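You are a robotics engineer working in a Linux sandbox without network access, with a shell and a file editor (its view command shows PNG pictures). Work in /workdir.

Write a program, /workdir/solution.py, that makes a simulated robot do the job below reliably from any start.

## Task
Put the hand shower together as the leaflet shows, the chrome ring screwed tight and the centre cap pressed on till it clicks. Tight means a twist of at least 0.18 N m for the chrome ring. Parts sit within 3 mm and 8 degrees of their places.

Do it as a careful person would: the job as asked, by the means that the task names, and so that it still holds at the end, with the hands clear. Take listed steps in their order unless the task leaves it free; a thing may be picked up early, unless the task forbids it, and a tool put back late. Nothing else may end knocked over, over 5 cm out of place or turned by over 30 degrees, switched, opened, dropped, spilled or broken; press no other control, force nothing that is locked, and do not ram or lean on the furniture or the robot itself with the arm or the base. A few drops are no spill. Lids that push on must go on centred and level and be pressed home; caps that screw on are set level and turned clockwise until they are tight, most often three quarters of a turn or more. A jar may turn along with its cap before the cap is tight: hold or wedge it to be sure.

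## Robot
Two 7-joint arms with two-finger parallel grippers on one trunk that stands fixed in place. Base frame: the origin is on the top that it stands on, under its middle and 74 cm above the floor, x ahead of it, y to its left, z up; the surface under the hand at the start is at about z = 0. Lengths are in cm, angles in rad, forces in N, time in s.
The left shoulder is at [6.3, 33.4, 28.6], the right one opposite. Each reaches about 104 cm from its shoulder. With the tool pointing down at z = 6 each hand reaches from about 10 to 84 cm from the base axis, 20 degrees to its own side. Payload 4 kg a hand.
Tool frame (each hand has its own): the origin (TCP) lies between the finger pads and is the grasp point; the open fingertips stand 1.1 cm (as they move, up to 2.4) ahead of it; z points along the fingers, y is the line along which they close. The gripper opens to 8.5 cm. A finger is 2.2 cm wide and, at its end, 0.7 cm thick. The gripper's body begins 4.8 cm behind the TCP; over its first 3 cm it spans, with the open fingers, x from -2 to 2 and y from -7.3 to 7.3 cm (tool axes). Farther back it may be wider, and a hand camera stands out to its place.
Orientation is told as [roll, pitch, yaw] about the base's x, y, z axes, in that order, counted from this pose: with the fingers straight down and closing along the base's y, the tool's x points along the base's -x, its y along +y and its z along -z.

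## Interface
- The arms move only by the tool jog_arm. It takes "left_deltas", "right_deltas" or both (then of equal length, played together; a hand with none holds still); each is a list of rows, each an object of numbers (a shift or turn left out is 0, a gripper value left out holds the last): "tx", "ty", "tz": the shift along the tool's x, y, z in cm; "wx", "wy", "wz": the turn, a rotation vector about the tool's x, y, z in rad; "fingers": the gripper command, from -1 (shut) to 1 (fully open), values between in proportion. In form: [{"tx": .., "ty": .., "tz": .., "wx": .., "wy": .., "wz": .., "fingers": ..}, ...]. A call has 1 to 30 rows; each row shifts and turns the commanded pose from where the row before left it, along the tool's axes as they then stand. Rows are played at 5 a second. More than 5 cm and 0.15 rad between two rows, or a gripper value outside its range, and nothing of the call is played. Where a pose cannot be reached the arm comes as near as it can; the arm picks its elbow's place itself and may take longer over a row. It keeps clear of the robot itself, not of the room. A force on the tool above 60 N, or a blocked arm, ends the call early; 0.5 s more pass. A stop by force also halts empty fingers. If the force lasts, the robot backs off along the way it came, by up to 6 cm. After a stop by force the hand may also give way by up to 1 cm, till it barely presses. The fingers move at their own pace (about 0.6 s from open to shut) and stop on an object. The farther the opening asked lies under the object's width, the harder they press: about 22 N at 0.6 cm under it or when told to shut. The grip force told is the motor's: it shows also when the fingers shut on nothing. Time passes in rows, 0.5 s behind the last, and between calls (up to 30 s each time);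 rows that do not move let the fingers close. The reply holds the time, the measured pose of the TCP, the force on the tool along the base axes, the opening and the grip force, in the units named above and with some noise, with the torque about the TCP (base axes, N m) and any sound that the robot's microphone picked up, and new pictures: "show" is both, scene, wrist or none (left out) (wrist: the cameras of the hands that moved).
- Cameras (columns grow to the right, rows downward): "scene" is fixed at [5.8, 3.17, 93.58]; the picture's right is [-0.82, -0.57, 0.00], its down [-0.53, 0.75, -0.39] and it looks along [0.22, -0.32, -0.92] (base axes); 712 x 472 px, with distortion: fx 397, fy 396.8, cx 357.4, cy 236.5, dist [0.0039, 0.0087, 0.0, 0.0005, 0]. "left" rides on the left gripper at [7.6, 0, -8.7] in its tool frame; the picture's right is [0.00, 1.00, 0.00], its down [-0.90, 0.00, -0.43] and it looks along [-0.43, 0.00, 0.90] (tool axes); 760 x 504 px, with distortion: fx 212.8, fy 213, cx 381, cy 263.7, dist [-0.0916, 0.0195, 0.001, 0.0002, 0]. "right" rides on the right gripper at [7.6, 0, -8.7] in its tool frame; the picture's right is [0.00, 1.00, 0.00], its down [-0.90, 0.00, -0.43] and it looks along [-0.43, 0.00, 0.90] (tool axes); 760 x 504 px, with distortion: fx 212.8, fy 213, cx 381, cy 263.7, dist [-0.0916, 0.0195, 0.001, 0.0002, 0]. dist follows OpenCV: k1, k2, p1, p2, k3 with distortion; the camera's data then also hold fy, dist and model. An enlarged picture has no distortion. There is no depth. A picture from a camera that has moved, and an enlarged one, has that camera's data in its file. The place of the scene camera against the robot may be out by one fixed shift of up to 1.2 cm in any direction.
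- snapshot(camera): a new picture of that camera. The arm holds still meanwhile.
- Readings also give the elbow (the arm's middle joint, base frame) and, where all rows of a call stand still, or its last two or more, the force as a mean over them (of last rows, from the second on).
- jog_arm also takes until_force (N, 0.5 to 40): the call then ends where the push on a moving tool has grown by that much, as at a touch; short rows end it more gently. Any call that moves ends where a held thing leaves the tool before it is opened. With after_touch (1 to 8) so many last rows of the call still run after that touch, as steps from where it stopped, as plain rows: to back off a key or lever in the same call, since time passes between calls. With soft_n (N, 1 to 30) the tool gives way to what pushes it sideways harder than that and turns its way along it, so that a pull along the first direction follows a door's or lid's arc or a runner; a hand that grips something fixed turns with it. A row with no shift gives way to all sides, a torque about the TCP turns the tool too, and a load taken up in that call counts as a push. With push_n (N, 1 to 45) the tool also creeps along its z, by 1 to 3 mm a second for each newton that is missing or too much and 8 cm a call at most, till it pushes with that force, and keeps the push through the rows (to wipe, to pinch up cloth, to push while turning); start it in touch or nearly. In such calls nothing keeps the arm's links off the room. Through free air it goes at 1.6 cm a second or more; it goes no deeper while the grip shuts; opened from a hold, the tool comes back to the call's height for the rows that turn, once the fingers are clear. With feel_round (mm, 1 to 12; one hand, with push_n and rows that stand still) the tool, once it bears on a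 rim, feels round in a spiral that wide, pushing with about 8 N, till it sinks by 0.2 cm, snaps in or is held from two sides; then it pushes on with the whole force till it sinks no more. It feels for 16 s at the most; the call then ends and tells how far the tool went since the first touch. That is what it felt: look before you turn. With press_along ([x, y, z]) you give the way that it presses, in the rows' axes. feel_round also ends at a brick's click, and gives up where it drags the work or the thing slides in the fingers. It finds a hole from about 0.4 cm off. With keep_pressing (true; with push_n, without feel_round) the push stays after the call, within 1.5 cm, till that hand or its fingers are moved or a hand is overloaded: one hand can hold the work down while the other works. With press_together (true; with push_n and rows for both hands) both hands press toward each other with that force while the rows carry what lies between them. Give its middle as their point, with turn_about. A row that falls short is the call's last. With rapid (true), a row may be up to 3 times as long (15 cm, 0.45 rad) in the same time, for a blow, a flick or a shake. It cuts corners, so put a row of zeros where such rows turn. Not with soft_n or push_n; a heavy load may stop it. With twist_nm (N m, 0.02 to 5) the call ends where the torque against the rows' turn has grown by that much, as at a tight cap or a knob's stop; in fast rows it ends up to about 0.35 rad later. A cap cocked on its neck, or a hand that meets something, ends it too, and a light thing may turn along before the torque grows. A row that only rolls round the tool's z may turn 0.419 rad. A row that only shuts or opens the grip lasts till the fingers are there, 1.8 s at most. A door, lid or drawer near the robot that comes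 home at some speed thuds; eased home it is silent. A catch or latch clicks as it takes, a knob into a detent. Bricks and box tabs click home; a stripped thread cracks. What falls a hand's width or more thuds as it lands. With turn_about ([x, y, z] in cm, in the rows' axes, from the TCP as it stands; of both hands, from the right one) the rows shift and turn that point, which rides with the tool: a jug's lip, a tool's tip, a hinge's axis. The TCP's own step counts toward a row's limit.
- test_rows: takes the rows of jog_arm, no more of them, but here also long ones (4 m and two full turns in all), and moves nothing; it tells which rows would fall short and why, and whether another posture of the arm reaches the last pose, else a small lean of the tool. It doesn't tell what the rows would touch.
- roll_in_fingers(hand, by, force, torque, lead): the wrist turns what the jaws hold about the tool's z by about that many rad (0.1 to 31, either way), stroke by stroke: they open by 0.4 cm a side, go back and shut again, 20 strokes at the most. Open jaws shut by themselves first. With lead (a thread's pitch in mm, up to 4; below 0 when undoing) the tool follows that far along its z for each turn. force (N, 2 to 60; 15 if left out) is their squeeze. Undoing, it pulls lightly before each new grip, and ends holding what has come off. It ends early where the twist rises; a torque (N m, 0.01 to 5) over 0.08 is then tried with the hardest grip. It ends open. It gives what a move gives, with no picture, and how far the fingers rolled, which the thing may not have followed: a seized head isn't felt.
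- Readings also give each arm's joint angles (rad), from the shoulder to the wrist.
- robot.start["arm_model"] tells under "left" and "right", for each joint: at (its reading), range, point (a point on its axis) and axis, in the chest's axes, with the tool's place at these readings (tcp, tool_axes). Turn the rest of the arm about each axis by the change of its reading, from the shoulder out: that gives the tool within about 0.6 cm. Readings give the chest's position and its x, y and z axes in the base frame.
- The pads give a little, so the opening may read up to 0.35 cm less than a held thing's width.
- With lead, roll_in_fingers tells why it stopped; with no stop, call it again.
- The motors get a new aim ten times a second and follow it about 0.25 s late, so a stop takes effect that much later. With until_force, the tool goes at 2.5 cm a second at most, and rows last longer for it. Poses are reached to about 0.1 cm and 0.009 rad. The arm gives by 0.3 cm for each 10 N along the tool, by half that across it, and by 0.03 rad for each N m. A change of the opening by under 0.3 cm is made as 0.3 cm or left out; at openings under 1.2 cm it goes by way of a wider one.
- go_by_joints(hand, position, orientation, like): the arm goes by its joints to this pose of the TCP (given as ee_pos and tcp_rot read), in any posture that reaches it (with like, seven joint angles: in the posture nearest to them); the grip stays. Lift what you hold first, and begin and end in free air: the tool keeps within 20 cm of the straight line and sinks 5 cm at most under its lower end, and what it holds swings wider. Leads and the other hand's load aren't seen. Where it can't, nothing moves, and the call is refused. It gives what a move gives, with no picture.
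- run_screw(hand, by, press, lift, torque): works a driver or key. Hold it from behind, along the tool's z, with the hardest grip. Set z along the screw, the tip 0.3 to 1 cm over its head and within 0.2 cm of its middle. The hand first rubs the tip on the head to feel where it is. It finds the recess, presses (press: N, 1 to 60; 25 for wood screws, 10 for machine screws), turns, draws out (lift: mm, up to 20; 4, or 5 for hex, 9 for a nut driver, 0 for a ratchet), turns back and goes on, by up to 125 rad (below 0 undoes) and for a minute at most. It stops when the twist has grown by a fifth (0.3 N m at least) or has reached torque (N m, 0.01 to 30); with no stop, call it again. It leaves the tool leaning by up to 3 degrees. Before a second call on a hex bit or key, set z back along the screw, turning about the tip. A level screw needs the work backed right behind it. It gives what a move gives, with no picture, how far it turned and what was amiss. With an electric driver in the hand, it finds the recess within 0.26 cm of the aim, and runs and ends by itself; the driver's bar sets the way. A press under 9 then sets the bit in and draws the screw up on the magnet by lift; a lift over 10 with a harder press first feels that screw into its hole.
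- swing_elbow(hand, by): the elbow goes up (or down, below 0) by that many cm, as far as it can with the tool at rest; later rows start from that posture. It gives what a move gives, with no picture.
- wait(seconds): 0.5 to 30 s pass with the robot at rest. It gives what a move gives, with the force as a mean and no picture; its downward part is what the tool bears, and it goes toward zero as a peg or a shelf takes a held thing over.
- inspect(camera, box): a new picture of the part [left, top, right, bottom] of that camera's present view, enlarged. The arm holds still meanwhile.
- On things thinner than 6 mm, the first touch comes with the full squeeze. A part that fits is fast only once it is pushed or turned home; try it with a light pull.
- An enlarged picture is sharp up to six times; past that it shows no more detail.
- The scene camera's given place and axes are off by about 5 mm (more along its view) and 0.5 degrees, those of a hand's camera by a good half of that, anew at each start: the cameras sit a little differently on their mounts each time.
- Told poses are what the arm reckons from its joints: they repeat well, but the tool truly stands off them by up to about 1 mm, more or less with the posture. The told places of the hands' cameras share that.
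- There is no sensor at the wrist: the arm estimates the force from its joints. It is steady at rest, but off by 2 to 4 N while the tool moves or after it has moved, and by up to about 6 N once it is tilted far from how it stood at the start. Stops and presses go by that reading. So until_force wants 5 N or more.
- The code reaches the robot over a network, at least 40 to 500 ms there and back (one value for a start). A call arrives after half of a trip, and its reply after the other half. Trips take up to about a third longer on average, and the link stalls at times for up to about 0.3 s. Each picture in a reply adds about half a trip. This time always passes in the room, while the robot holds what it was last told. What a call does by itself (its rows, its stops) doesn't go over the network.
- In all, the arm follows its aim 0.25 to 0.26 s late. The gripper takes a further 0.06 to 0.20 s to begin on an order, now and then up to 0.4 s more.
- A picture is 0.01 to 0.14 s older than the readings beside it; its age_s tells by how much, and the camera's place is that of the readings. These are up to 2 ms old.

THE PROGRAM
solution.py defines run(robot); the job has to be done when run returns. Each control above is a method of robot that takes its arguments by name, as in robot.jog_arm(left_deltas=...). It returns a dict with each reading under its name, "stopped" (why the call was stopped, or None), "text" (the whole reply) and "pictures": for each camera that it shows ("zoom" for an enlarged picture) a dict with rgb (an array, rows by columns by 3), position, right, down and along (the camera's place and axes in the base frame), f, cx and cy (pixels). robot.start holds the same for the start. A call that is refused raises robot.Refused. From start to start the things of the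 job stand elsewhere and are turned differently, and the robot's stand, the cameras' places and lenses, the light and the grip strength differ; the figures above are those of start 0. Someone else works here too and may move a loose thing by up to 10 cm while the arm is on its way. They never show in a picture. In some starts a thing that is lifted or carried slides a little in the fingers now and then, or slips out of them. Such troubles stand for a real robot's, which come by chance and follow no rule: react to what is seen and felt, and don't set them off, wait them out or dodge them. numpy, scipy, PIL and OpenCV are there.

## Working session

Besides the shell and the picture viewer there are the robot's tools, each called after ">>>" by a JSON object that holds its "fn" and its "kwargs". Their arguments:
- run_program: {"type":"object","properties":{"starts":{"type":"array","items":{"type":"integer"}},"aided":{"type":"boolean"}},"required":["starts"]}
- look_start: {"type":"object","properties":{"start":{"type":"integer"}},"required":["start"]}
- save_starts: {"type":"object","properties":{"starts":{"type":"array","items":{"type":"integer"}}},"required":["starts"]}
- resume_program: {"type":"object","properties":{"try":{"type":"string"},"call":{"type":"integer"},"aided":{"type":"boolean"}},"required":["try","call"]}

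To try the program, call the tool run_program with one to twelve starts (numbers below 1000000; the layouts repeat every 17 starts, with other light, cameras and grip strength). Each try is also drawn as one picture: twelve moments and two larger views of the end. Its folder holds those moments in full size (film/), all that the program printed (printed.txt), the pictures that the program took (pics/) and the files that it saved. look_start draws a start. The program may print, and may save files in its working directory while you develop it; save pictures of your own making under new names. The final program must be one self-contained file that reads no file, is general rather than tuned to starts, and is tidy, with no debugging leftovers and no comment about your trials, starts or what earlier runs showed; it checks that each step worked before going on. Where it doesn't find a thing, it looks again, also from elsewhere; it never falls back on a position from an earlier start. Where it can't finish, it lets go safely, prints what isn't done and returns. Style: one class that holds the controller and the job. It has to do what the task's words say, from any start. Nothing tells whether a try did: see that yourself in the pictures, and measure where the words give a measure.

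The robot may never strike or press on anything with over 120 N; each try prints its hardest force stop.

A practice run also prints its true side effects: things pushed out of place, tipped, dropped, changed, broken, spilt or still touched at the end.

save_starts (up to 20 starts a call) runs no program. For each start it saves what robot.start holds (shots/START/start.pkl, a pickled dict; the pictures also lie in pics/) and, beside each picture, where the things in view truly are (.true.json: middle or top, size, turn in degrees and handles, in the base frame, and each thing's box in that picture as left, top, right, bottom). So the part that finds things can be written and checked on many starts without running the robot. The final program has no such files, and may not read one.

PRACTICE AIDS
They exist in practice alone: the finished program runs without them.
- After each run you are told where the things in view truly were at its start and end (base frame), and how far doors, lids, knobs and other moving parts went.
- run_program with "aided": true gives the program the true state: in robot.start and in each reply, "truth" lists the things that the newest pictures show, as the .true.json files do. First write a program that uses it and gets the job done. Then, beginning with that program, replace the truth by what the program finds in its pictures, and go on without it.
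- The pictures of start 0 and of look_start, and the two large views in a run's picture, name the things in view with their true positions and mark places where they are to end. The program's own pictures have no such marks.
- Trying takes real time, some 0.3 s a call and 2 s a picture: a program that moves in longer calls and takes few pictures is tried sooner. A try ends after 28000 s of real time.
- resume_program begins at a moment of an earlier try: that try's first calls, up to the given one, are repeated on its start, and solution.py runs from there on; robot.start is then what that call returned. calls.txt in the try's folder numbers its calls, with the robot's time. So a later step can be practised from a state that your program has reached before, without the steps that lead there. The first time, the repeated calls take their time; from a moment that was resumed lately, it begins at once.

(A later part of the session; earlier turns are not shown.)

View /workdir/v/a.png

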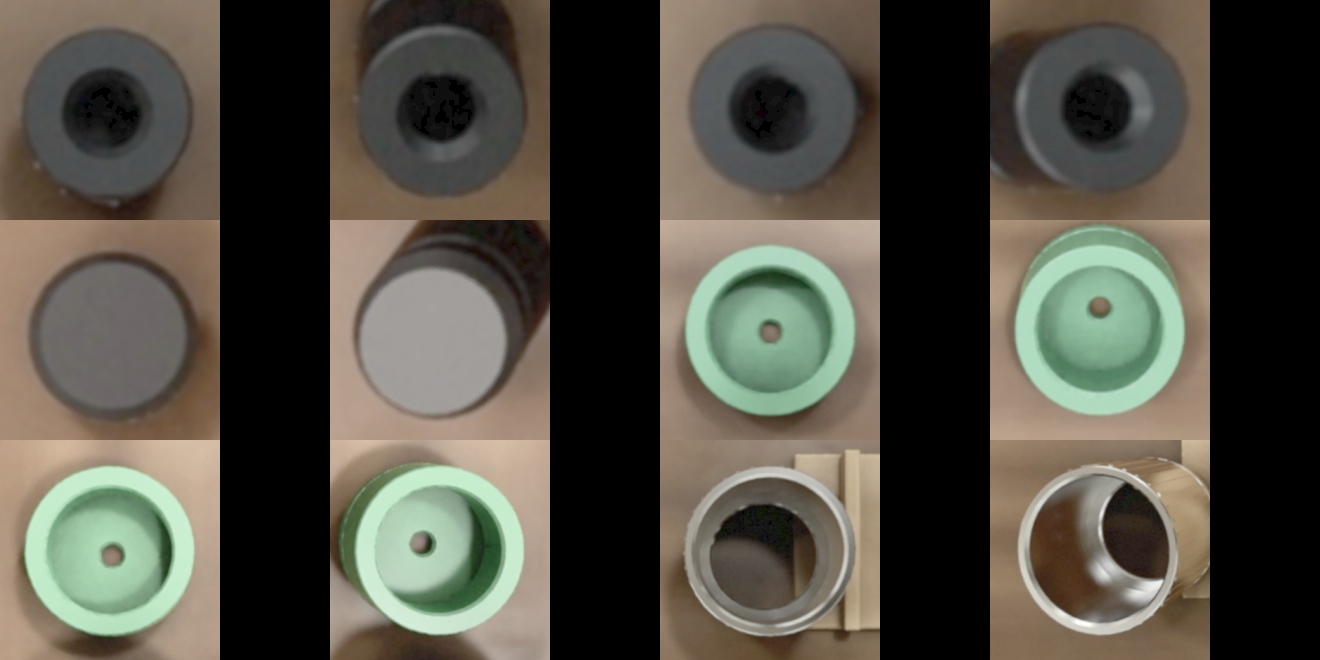

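```bash
cd /workdir && wc -l main.py && sed -n 1,420p main.py
```

```text
1240 main.py
"""Puts a hand shower together with two arms.

Lengths are in cm and angles in rad, in the base frame.
A hand's pose is [x, y, z, heading, lean]: heading points from the TCP to the hand's camera as
seen from above, and lean tips the fingers from straight down toward that heading.
A part's place is [x, y, z, turn]: the middle of its top face, and the direction of its marks.
The handle's place is that of its neck, with the turn pointing to the side hole, away from the shaft.
A grip is [x, y, z, heading, lean]: the part's place in the tool's frame, the heading counted from
the part's turn, and the lean at which the part hangs level.
"""
from contextlib import suppress
from types import SimpleNamespace

import cv2
import numpy as np
from scipy.optimize import least_squares
from scipy.spatial.transform import Rotation

HANDLE, SEAL, STRAINER, DISC, WHEEL = 'handle', 'seal ring', 'inlet strainer', 'diverter disc', 'pulse wheel'
CHAMBER, PLATE, RING, CAP = 'spray chamber', 'nozzle plate', 'chrome ring', 'centre cap'
STEPS = (SEAL, STRAINER, DISC, WHEEL, CHAMBER, PLATE, RING, CAP)
SEARCH_ORDER = (DISC, CHAMBER, PLATE, HANDLE, RING, SEAL, WHEEL, STRAINER, CAP)


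def describe(name, radius, height, colour, rims, **details):
    """A part. Its top shows `colour`, and round edges at `rims` (radius, depth under the top), which
    spread by `bulge` when seen at a slant. `marks` are circles of spots (distance, count, size),
    `vanes` distances at which its edges run outward, `tint` the colour that fills its outline, and
    `hollow` the radius of an edge that shows only when it lies upside down.
    The fingers take it `width` apart and reach down to `bite` over its bottom. Going on, its
    bottom meets the head at the height `entry`, and it is let go of at `seat`."""
    part = SimpleNamespace(name=name, radius=radius, height=height, colour=colour, rims=rims, bulge=0.0, marks=(),
                           vanes=(), tint=colour, hollow=None, width=2 * radius, bite=0.1, entry=POST_TOP, seat=0.0)
    vars(part).update(details)
    part.period = 2 * np.pi / np.gcd.reduce([count for _, count, _ in part.marks] or [24])
    return part


def on_top(part, height):
    """How the head looks with that part uppermost; its middle may be hidden."""
    return describe(HANDLE, part.radius, height, part.colour, [rim for rim in part.rims if rim[0] > 2])


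POST_TOP, HOLE_OFFSET, RACK_TOP, SEAL_TOP, SEAL_DROP, THREAD_SINK = 6.7, 1.35, 1.1, 2.4, 1.1, 0.45
NOZZLES = ((1.15, 10, 0.1), (1.75, 16, 0.1))
HOLE = describe('side hole', 0.55, 0.0, None, [(0.55, 0)])
PARTS = {part.name: part for part in (
    describe(HANDLE, 2.5, 3.0, 'white', [(2.5, 0)], width=2.4, bite=0.4),
    describe(SEAL, 2.88, 0.2, None, [(2.89, 0), (2.54, 0)], bulge=0.12, tint='dark',
             width=0.52, bite=0.0, entry=3.0, seat=2.0),
    describe(STRAINER, 0.5, 1.65, 'red', [(0.363, 0), (0.5, 0.1)], bite=0.85, entry=3.0, seat=2.32),
    describe(DISC, 2.385, 1.0, 'blue', [(2.385, 0), (0.33, 0)], marks=((HOLE_OFFSET, 1, 0.7),), seat=3.0),
    describe(WHEEL, 1.5, 0.9, None, [(0.62, 0), (0.385, 0)], marks=((1.2, 8, 0.08),), vanes=(0.95, 1.25),
             tint='orange', width=2.85, seat=4.0),
    describe(CHAMBER, 2.385, 1.3, 'green', [(2.385, 0), (0.4, 0)], marks=NOZZLES, hollow=1.85, seat=4.0),
    describe(PLATE, 2.39, 0.45, 'white', [(2.39, 0), (0.4, 0)], marks=NOZZLES, width=4.7, bite=0.03, seat=5.3),
    describe(RING, 2.88, 3.7, None, [(2.15, 0), (2.06, 0.09), (2.86, 0)], hollow=2.5, bite=1.5, entry=5.8, seat=2.85),
    describe(CAP, 0.79, 1.2, 'dark', [(0.68, 0), (0.79, 0.11), (0.79, 1.2)], hollow=0.35, bite=0.4, seat=6.0))}
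REVERSIBLE = (SEAL, DISC, WHEEL)
LEAFLET_HALF_WIDTH, LEAFLET_HEIGHT, LEAFLET_DEPTH, LEAFLET_SLOPE = 21.0, 26.5, 19.3, np.radians(60)
SURVEY_SPOTS = ((46, 0), (20, 0), (75, 0), (28, -44), (28, 40), (58, -34), (58, 34))

OTHER = {'left': 'right', 'right': 'left'}
SIDE = {'left': 1, 'right': -1}
UPPER_ARM, FOREARM, WRIST_TO_TCP, OPEN = 42.1, 31.4, 30.9, 8.5
WRIST, ELBOW = -8, -4  # their indices among the balls that cover an arm
POSE_SCALE = np.array([1, 1, 1, 4, 20])  # makes the difference of two poses a length
CLEAR_VIEW = (150, 0, 602, 300)  # the part of a hand camera's picture that the fingers leave free
HOVER, CARRY, FINGER_PLAY, TIGHT_NM, ATTEMPTS = 7.0, 2.5, 1.6, 0.45, 8


def unit(angle):
    return np.stack([np.cos(angle), np.sin(angle), np.zeros(np.shape(angle))], -1)


def wrap(angle, period=2 * np.pi):
    return (angle + period / 2) % period - period / 2


def bearing(vector):
    return np.arctan2(vector[..., 1], vector[..., 0])


def length(vector):
    return np.linalg.norm(vector, axis=-1)


def normalised(vector):
    return vector / length(vector)[..., None]


def grid(*axes):
    return np.stack(np.meshgrid(*axes, indexing='ij'), -1).reshape(-1, len(axes)).astype(float)


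def raised(poses, by):
    return poses + np.array([0, 0, by, 0, 0])


def tool_axes(poses):
    """The tool's x, y and z as columns."""
    ahead, up = unit(poses[..., 3]), np.array([0, 0, 1.0])
    cos, sin = np.cos(poses[..., 4:5]), np.sin(poses[..., 4:5])
    return np.stack([ahead * cos + up * sin, np.cross(ahead, up), ahead * sin - up * cos], -1)


def holding(places, grips):
    """The poses of a hand that has a part at these places in these grips."""
    poses = grips + places[..., 3:] * np.array([0, 0, 0, 1, 0])
    poses[..., :3] = places[..., :3] - (tool_axes(poses) @ grips[..., :3, None])[..., 0]
    return poses


def fingertip(opening):
    """How far the fingertips stand ahead of the TCP."""
    return np.sqrt(5.715 ** 2 - (opening / 2 - 0.49) ** 2) - 3.23


def risk(clearance):
    return 10 * np.exp(-1.5 * np.maximum(clearance, -2)) + 200 * np.maximum(-2 - clearance, 0)


class ShowerAssembly:
    def __init__(self, robot):
        self.robot = robot
        self.state = dict(robot.start)
        self.random = np.random.default_rng(0)
        self.shoulder, self.aim, self.commanded, self.mount = {}, {}, {}, {}
        self.camera_error = {}
        self.held = dict.fromkeys(SIDE)
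        self.stuck = {hand: [] for hand in SIDE}
        self.active = 'left'
        self.place = {}
        self.top = PARTS[HANDLE]
        self.done = []
        self.leaflet = self.wall = None
        self.rack = []
        for hand, side in SIDE.items():
            joints = robot.start['arm_model'][hand]['point']
            self.shoulder[hand] = np.array([*joints[0][:2], joints[1][2]]) + robot.start['chest position']
            position, axes = self.commanded[hand] = self.measured(hand)
            heading = bearing(position - self.shoulder[hand]) - side * self.state[hand + '_joint angles'][6]
            self.aim[hand] = np.array([*position, heading + wrap(bearing(axes[:, 0]) - heading), 0])
            camera = self.view(robot.start['pictures'][hand])
            self.mount[hand] = (camera.position - position) @ axes, axes.T @ camera.axes

    # ------------------------------------------------------------------ moving

    def measured(self, hand):
        axes = Rotation.from_euler('xyz', self.state[hand + '_tcp_rot']).as_matrix() * [-1, 1, -1]
        return np.array(self.state[hand + '_ee_pos'], float), axes

    def jog(self, hand, rows, **options):
        reply = self.robot.jog_arm(**{hand + '_deltas': rows}, **options)
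        self.state.update(reply)
        self.active = hand
        return reply

    def set_fingers(self, hand, opening):
        self.jog(hand, [{'fingers': float(np.clip(2 * opening / OPEN - 1, -1, 1))}])
        return self.state[hand + '_width']

    def resync(self, hand, turned=False):
        """Takes up the measured pose after a call that left the planned one."""
        position, axes = self.measured(hand)
        self.commanded[hand] = position, axes if turned else self.commanded[hand][1]
        heading = self.aim[hand][3] + turned * wrap(bearing(axes[:, 0]) - self.aim[hand][3])
        self.aim[hand] = np.array([*position, heading, self.aim[hand][4]])

    @staticmethod
    def between(corners, step=4.0, turn=0.13):
        """Poses along straight lines through the corners, with a pause at each corner."""
        poses = []
        for a, b in zip(corners, corners[1:]):
            count = int(np.ceil(max(length((b - a)[:3]) / step, length((b - a)[3:]) / turn)))
            if count:
                poses += [*np.linspace(a, b, count + 1)[1:], b]
        return np.array(poses or corners[-1:])

    def around(self, hand, corners, *steps):
        """The same along curves round the shoulder."""
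        corners, centre = np.array(corners), self.shoulder[hand][:2]
        far, azimuth = length(corners[:, :2] - centre), bearing(corners[:, :2] - centre)
        poses = self.between(np.column_stack([far, far.max() * azimuth, corners[:, 2:]]), *steps)
        poses[:, :2] = centre + poses[:, :1] * unit(poses[:, 1] / far.max())[:, :2]
        return poses

    def rows_to(self, hand, pose):
        """The rows that take the commanded pose on to this one."""
        position, axes = self.commanded[hand]
        self.aim[hand], self.commanded[hand] = pose, (pose[:3], tool_axes(pose))
        turn = Rotation.from_matrix(axes.T @ tool_axes(pose)).as_rotvec()
        count = int(length(turn) / 0.145) + 1
        rows = [dict(zip(('wx', 'wy', 'wz'), map(float, turn / count))) for _ in range(count)]
        rows[0].update(zip(('tx', 'ty', 'tz'), map(float, (pose[:3] - position) @ axes)))
        return rows

    def follow(self, hand, poses, **options):
        """Plays the poses as rows. Returns why the robot stopped early, if it did."""
        for first in range(0, len(poses), 24):
            rows = [row for pose in poses[first:first + 24] for row in self.rows_to(hand, pose)]
            stopped = self.jog(hand, rows, **options)['stopped']
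            if stopped:
                self.resync(hand, turned='until_force' not in options)
            self.check_load(hand)
            if stopped:
                return stopped
        return None

    def glide(self, hand, poses):
        """Goes through free air. A hand that gets stuck goes back a little, and later plans shun that spot."""
        way = np.vstack([self.aim[hand], poses])
        stopped = self.follow(hand, poses)
        position, axes = self.measured(hand)
        miss = length(position - poses[-1, :3])
        twist = Rotation.from_matrix(axes.T @ tool_axes(poses[-1])).magnitude()
        if not stopped and (miss > 0.2 or twist > 0.014):
            self.resync(hand, turned=twist > 0.014)
        if stopped or miss > 1.0 or twist > 0.1:
            self.stuck[hand].append(self.aim[hand])
            reached = length((way - self.aim[hand]) * POSE_SCALE).argmin()
            self.follow(hand, self.between([self.aim[hand], way[max(reached - 3, 0)]]))
            self.resync(hand, turned=True)
            raise RuntimeError(f'the {hand} hand did not get where it was sent ({stopped or "it fell short"})')

    def move(self, hand, *corners):
        self.glide(hand, self.between([self.aim[hand], *corners]))

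    def settle(self, hand, pose, within=0.045):
        """Goes to the pose and takes out what the arm's slack leaves over."""
        for _ in range(5):
            self.move(hand, pose)
            miss = pose[:3] - self.measured(hand)[0]
            if length(miss[:2]) < within and abs(miss[2]) < 1.5 * within:
                return
            self.commanded[hand] = pose[:3] - 0.8 * miss, self.commanded[hand][1]

    def lower(self, hand, to, step=0.15):
        """Goes straight down to that height or to a touch. Returns the height reached."""
        goal = raised(self.aim[hand], to - self.aim[hand][2])
        self.follow(hand, self.between([self.aim[hand], goal], step), until_force=6)
        return self.measured(hand)[0][2]

    def press(self, hand, rows, **options):
        """Plays rows that push on something, then takes the push off."""
        reply = self.jog(hand, rows, **options)
        self.resync(hand, turned=any('wz' in row for row in rows))
        self.check_load(hand)
        return reply

    def back_off(self, hand):
        """Rises from a push, whatever the arm has given under it."""
        self.follow(hand, self.between([self.aim[hand], raised(self.aim[hand], 3)]))
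        self.resync(hand)
        self.lift(hand, HOVER - 3)

    def lift(self, hand, by):
        self.move(hand, raised(self.aim[hand], by))

    # ---------------------------------------------------------------- planning

    def unwound(self, hand, poses):
        """The same poses with headings inside the wrist's range."""
        poses = np.array(poses, float)
        middle = bearing(poses[..., :3] - self.shoulder[hand])
        poses[..., 3] = middle + wrap(poses[..., 3] - middle)
        return poses

    def body(self, hand, poses, opening=None):
        """Balls (centres, radii) that cover the hand, its load and the arm with its elbow up,
        and how far the joints are from their ends, as a length."""
        opening = self.state[hand + '_width'] if opening is None else opening
        half, tip = opening / 2, fingertip(opening)
        finger = [(0.55, half + 0.35, tip - 0.5, 0.55), (-0.55, half + 0.35, tip - 0.5, 0.55),
                  (0, half + 0.6, tip - 2, 1.2), (0, half + 1.3, tip - 4, 1.6), (0, half / 2 + 3.1, -5, 2.1),
                  (0, 4.6, -7.5, 2.2)]
        balls = [(x, side * y, z, r) for x, y, z, r in finger for side in (1, -1)]
        balls += self.held[hand].balls if self.held[hand] else []
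        balls += [(0, 0, -8.5, 3.9), (8, 0, -10, 3), (0, 0, -13, 4.6), (5, 0, -19, 4.5), (0, 0, -19, 4.8),
                  (0, 0, -25, 5), (0, 0, -WRIST_TO_TCP, 5.5)]
        balls, axes = np.array(balls), tool_axes(poses)
        centres = poses[:, None, :3] + balls[:, :3] @ axes.transpose(0, 2, 1)

        shoulder, wrist, along = self.shoulder[hand], centres[:, -1], axes[..., 2]
        span = length(wrist - shoulder)
        out = (wrist - shoulder) / span[:, None]
        across = unit(bearing(out) + np.pi / 2)
        bend = np.arccos(np.clip((UPPER_ARM ** 2 + span ** 2 - FOREARM ** 2) / (2 * UPPER_ARM * span), -1, 1))[:, None]
        elbow = shoulder + UPPER_ARM * (out * np.cos(bend) + np.cross(out, across) * np.sin(bend))
        forearm = (wrist - elbow) / length(wrist - elbow)[:, None]
        hinge = np.cross(forearm, along)
        roll = poses[:, 3] - bearing(out)
        roll += wrap(np.arctan2((axes[..., 0] * hinge).sum(1), -(axes[..., 1] * hinge).sum(1)) - roll)
        slack = np.min([2 * (72.9 - span), span - 24.8, 12 * (2.9 - abs(roll)), 15 * (length(hinge) - 0.2),
                        15 * ((hinge * across).sum(1) + 0.5 * length(hinge)),
                        15 * (2.0 - np.arccos(np.clip((forearm * along).sum(1), -1, 1))),
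                        np.maximum(((elbow - shoulder) * unit(bearing(out))).sum(1) - 4, 1.8)], 0)

        links = [wrist + (elbow - wrist) * part for part in (0.25, 0.5, 0.75, 1)]
        links += [elbow + (shoulder - elbow) * part for part in (0.2, 0.4, 0.6)]
        radii = np.append(balls[:, 3], (5, 5, 5.5, 7, 6, 5.5, 5.5))
        return np.concatenate([centres, np.stack(links, 1)], 1), radii, slack

    def outline(self, name, place=None):
        """Upright cylinders (x, y, radius, top) that cover a part."""
        x, y, z, turn = self.place[name] if place is None else place
        if name != HANDLE:
            return [(x, y, PARTS[name].radius + 0.2, z + 0.2)]
        shaft = [(x - far * np.cos(turn), y - far * np.sin(turn), 1.8, 3.3) for far in np.arange(4, 19, 2)]
        return [(x, y, 3.1, self.top.height + 0.3), (x, y, 0.8, POST_TOP + 0.6), *shaft]

    def obstacles(self, skip=(), mover=None):
        fixed = [(0, 0, 4.8, 10), (-4, 0, 3, 30), (-9, 0, 4, 100)]
        fixed += [(*self.shoulder[hand][:2], 8.5 if hand != mover else 5, self.shoulder[hand][2] + 4) for hand in SIDE]
        fixed += [] if {SEAL, PLATE} & set(skip) else [(x, y, 4.2, RACK_TOP - 0.3) for x, y in self.rack]
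        return np.array(fixed + [c for name in self.place if name not in skip for c in self.outline(name)])

    def room_distance(self, points):
        """How far points are from the leaflet and from the wall."""
        foot, away = self.leaflet
        behind = (points - foot) @ unit(away)
        beside = abs((points - foot) @ unit(away + np.pi / 2)) - LEAFLET_HALF_WIDTH
        over = np.max([points[..., 2] * np.cos(LEAFLET_SLOPE) - behind * np.sin(LEAFLET_SLOPE),
                       points[..., 2] - LEAFLET_HEIGHT, behind - LEAFLET_DEPTH], 0)
        leaflet = np.where((beside > 0) & (over > 0), np.hypot(beside, over), np.maximum(beside, over))
        return np.minimum(leaflet, self.wall[0] - points @ unit(self.wall[1]))

    def clearance(self, hand, poses, opening=None, skip=(), other=None):
        """The least room that the arm has at each pose. `other` is a body of the other arm."""
        centres, radii, slack = self.body(hand, poses, opening)
        cylinders = self.obstacles(skip, hand)
        beside = length(centres[..., None, :2] - cylinders[:, :2]) - cylinders[:, 2]
        over = centres[..., None, 2] - cylinders[:, 3]
        things = np.hypot(np.maximum(beside, 0), np.maximum(over, 0)) + np.minimum(np.maximum(beside, over), 0)
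        gaps = np.minimum(things.min(2), self.room_distance(centres) - 1.0)
        gaps = np.minimum(gaps, centres[..., 2] + np.where(radii > 2.95, 0.5, 6))
        least = np.min([slack, (gaps - radii).min(1),
                        *(length((poses - spot) * POSE_SCALE) - 3 for spot in self.stuck[hand])], 0)
        return least if other is None else np.minimum(least, self.apart((centres, radii), other).min(1))

    @staticmethod
    def apart(one, other):
        """The room between two arms, for each pose of the one and each pose of the other."""
        gaps = [(length(one[0][:, :, None] - centres) - one[1][:, None] - other[1]).min((1, 2)) for centres in other[0]]
        return np.array(gaps).T - 1.0

    def route(self, hand, goal, other=None):
        """The corners of a safe way to the goal, and whether it is free. A load is kept low.
        The best of a few plain ways is taken; if that is tight, it is bent at random till it is not."""
        start, shoulder = self.aim[hand], self.shoulder[hand]
        middle = unit((bearing(start[:3] - shoulder) + bearing(goal[:3] - shoulder)) / 2)
        ways = [[goal]]
        for height in {start[2], goal[2], start[2] + 3, 13, 20, 33}:
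            up, over = raised(start, height - start[2]), raised(goal, height - goal[2])
            if height >= min(start[2], goal[2]):
                vias = [np.array([*(shoulder + far * middle)[:2], *(up + over)[2:] / 2]) for far in (33, 45, 58)]
                ways += [[up, over, goal], [up, 0.3 * up + 0.7 * over, goal]] + [[up, via, over, goal] for via in vias]

        def judged(way):
            poses = self.around(hand, [start, *way], 2.5, 0.2)
            room = self.clearance(hand, poses, other=other)
            cost = risk(room - 1) + 0.3 + 0.15 * bool(self.held[hand]) * poses[:, 2]
            margin = room.min() - min(room[0] - 1, room[-1] - 1, 0)
            return SimpleNamespace(way=way, poses=poses, cost=cost.sum(), margin=margin)

        best = min(map(judged, ways), key=lambda choice: choice.cost)
        for _ in range(300):
            if best.margin > 0.5:
                break
            way = best.way if len(best.way) == 6 else best.poses[np.linspace(0, len(best.poses) - 1, 7).astype(int)[1:]]
            change, first = np.zeros((6, 5)), self.random.integers(4)
            change[first:first + 2] = self.random.normal(size=(2, 5)) * [3, 3, 3, 0.5, 0]
            best = min(best, judged(way + change), key=lambda choice: choice.cost)
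        return best.way, best.margin > -0.5

    def travel(self, hand, goal, then=()):
        """Takes the hand to the goal. An idle other arm steps out of that way and off the poses `then`."""
        other = OTHER[hand]
        if not self.held[other]:
            self.mind_elbow(other, self.aim[other][None])
            poses = self.around(hand, [self.aim[hand], *self.route(hand, goal)[0], *then], 7, 0.6)
            needed = self.body(hand, poses)
            if self.apart(needed, self.body(other, self.aim[other][None])).min() < 2:
                any(self.cross(other, pose) for pose in self.parking(other, needed))
        if not self.cross(hand, goal):
            raise RuntimeError(f'no free way for the {hand} hand')

    def cross(self, hand, goal):
        """Goes to the goal if there is a free way past the other arm, and tells whether there is."""
        way, free = self.route(hand, goal, self.body(OTHER[hand], self.aim[OTHER[hand]][None]))
        poses = self.around(hand, [self.aim[hand], *way], 3.0 if self.held[hand] else 4.0)
        while free:
            count = self.mind_elbow(hand, poses)
            if not len(poses):
                break
            self.glide(hand, poses[:count])
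            poses = poses[count:]
        return free

    def mind_elbow(self, hand, poses):
        """The elbow drifts aside as the hand turns. Raises it again if it has drifted far or toward the wall,
        and returns how many of the poses can be played before it needs another look."""
        planned = self.body(hand, np.vstack([self.aim[hand], poses[:12]]))[0][:, ELBOW]
        room, elbow = self.room_distance(planned), np.array(self.state[hand + '_elbow'], float)
        drift = room[0] - self.room_distance(elbow)
        if length(elbow - planned[0]) > 6 or drift > 1 and room[:6].min() - drift < 18:
            self.straighten(hand)
            drift = room[0] - self.room_distance(np.array(self.state[hand + '_elbow'], float))
        safe = room[1:] - drift - np.arange(len(room) - 1) > 11
        return max(np.append(safe, False).argmin(), 2)

    def straighten(self, hand):
        """Brings the arm back to the posture that the plans count on: elbow up, no twist in either link."""
        pose, shoulder = self.aim[hand], self.shoulder[hand]
        bearable = np.pi if pose[2] > 15 else 0.05 * pose[2]  # more twist would swing the hand near the table
        if abs(self.state[hand + '_joint angles'][2]) > min(bearable, 0.6):
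            self.state.update(self.robot.swing_elbow(hand=hand, by=30))
        if 0.08 < abs(self.state[hand + '_joint angles'][2]) < bearable and abs(pose[4]) < 0.65:
            wrist, elbow = self.body(hand, pose[None])[0][0, [WRIST, ELBOW]]
            azimuth = bearing(wrist - shoulder)
```

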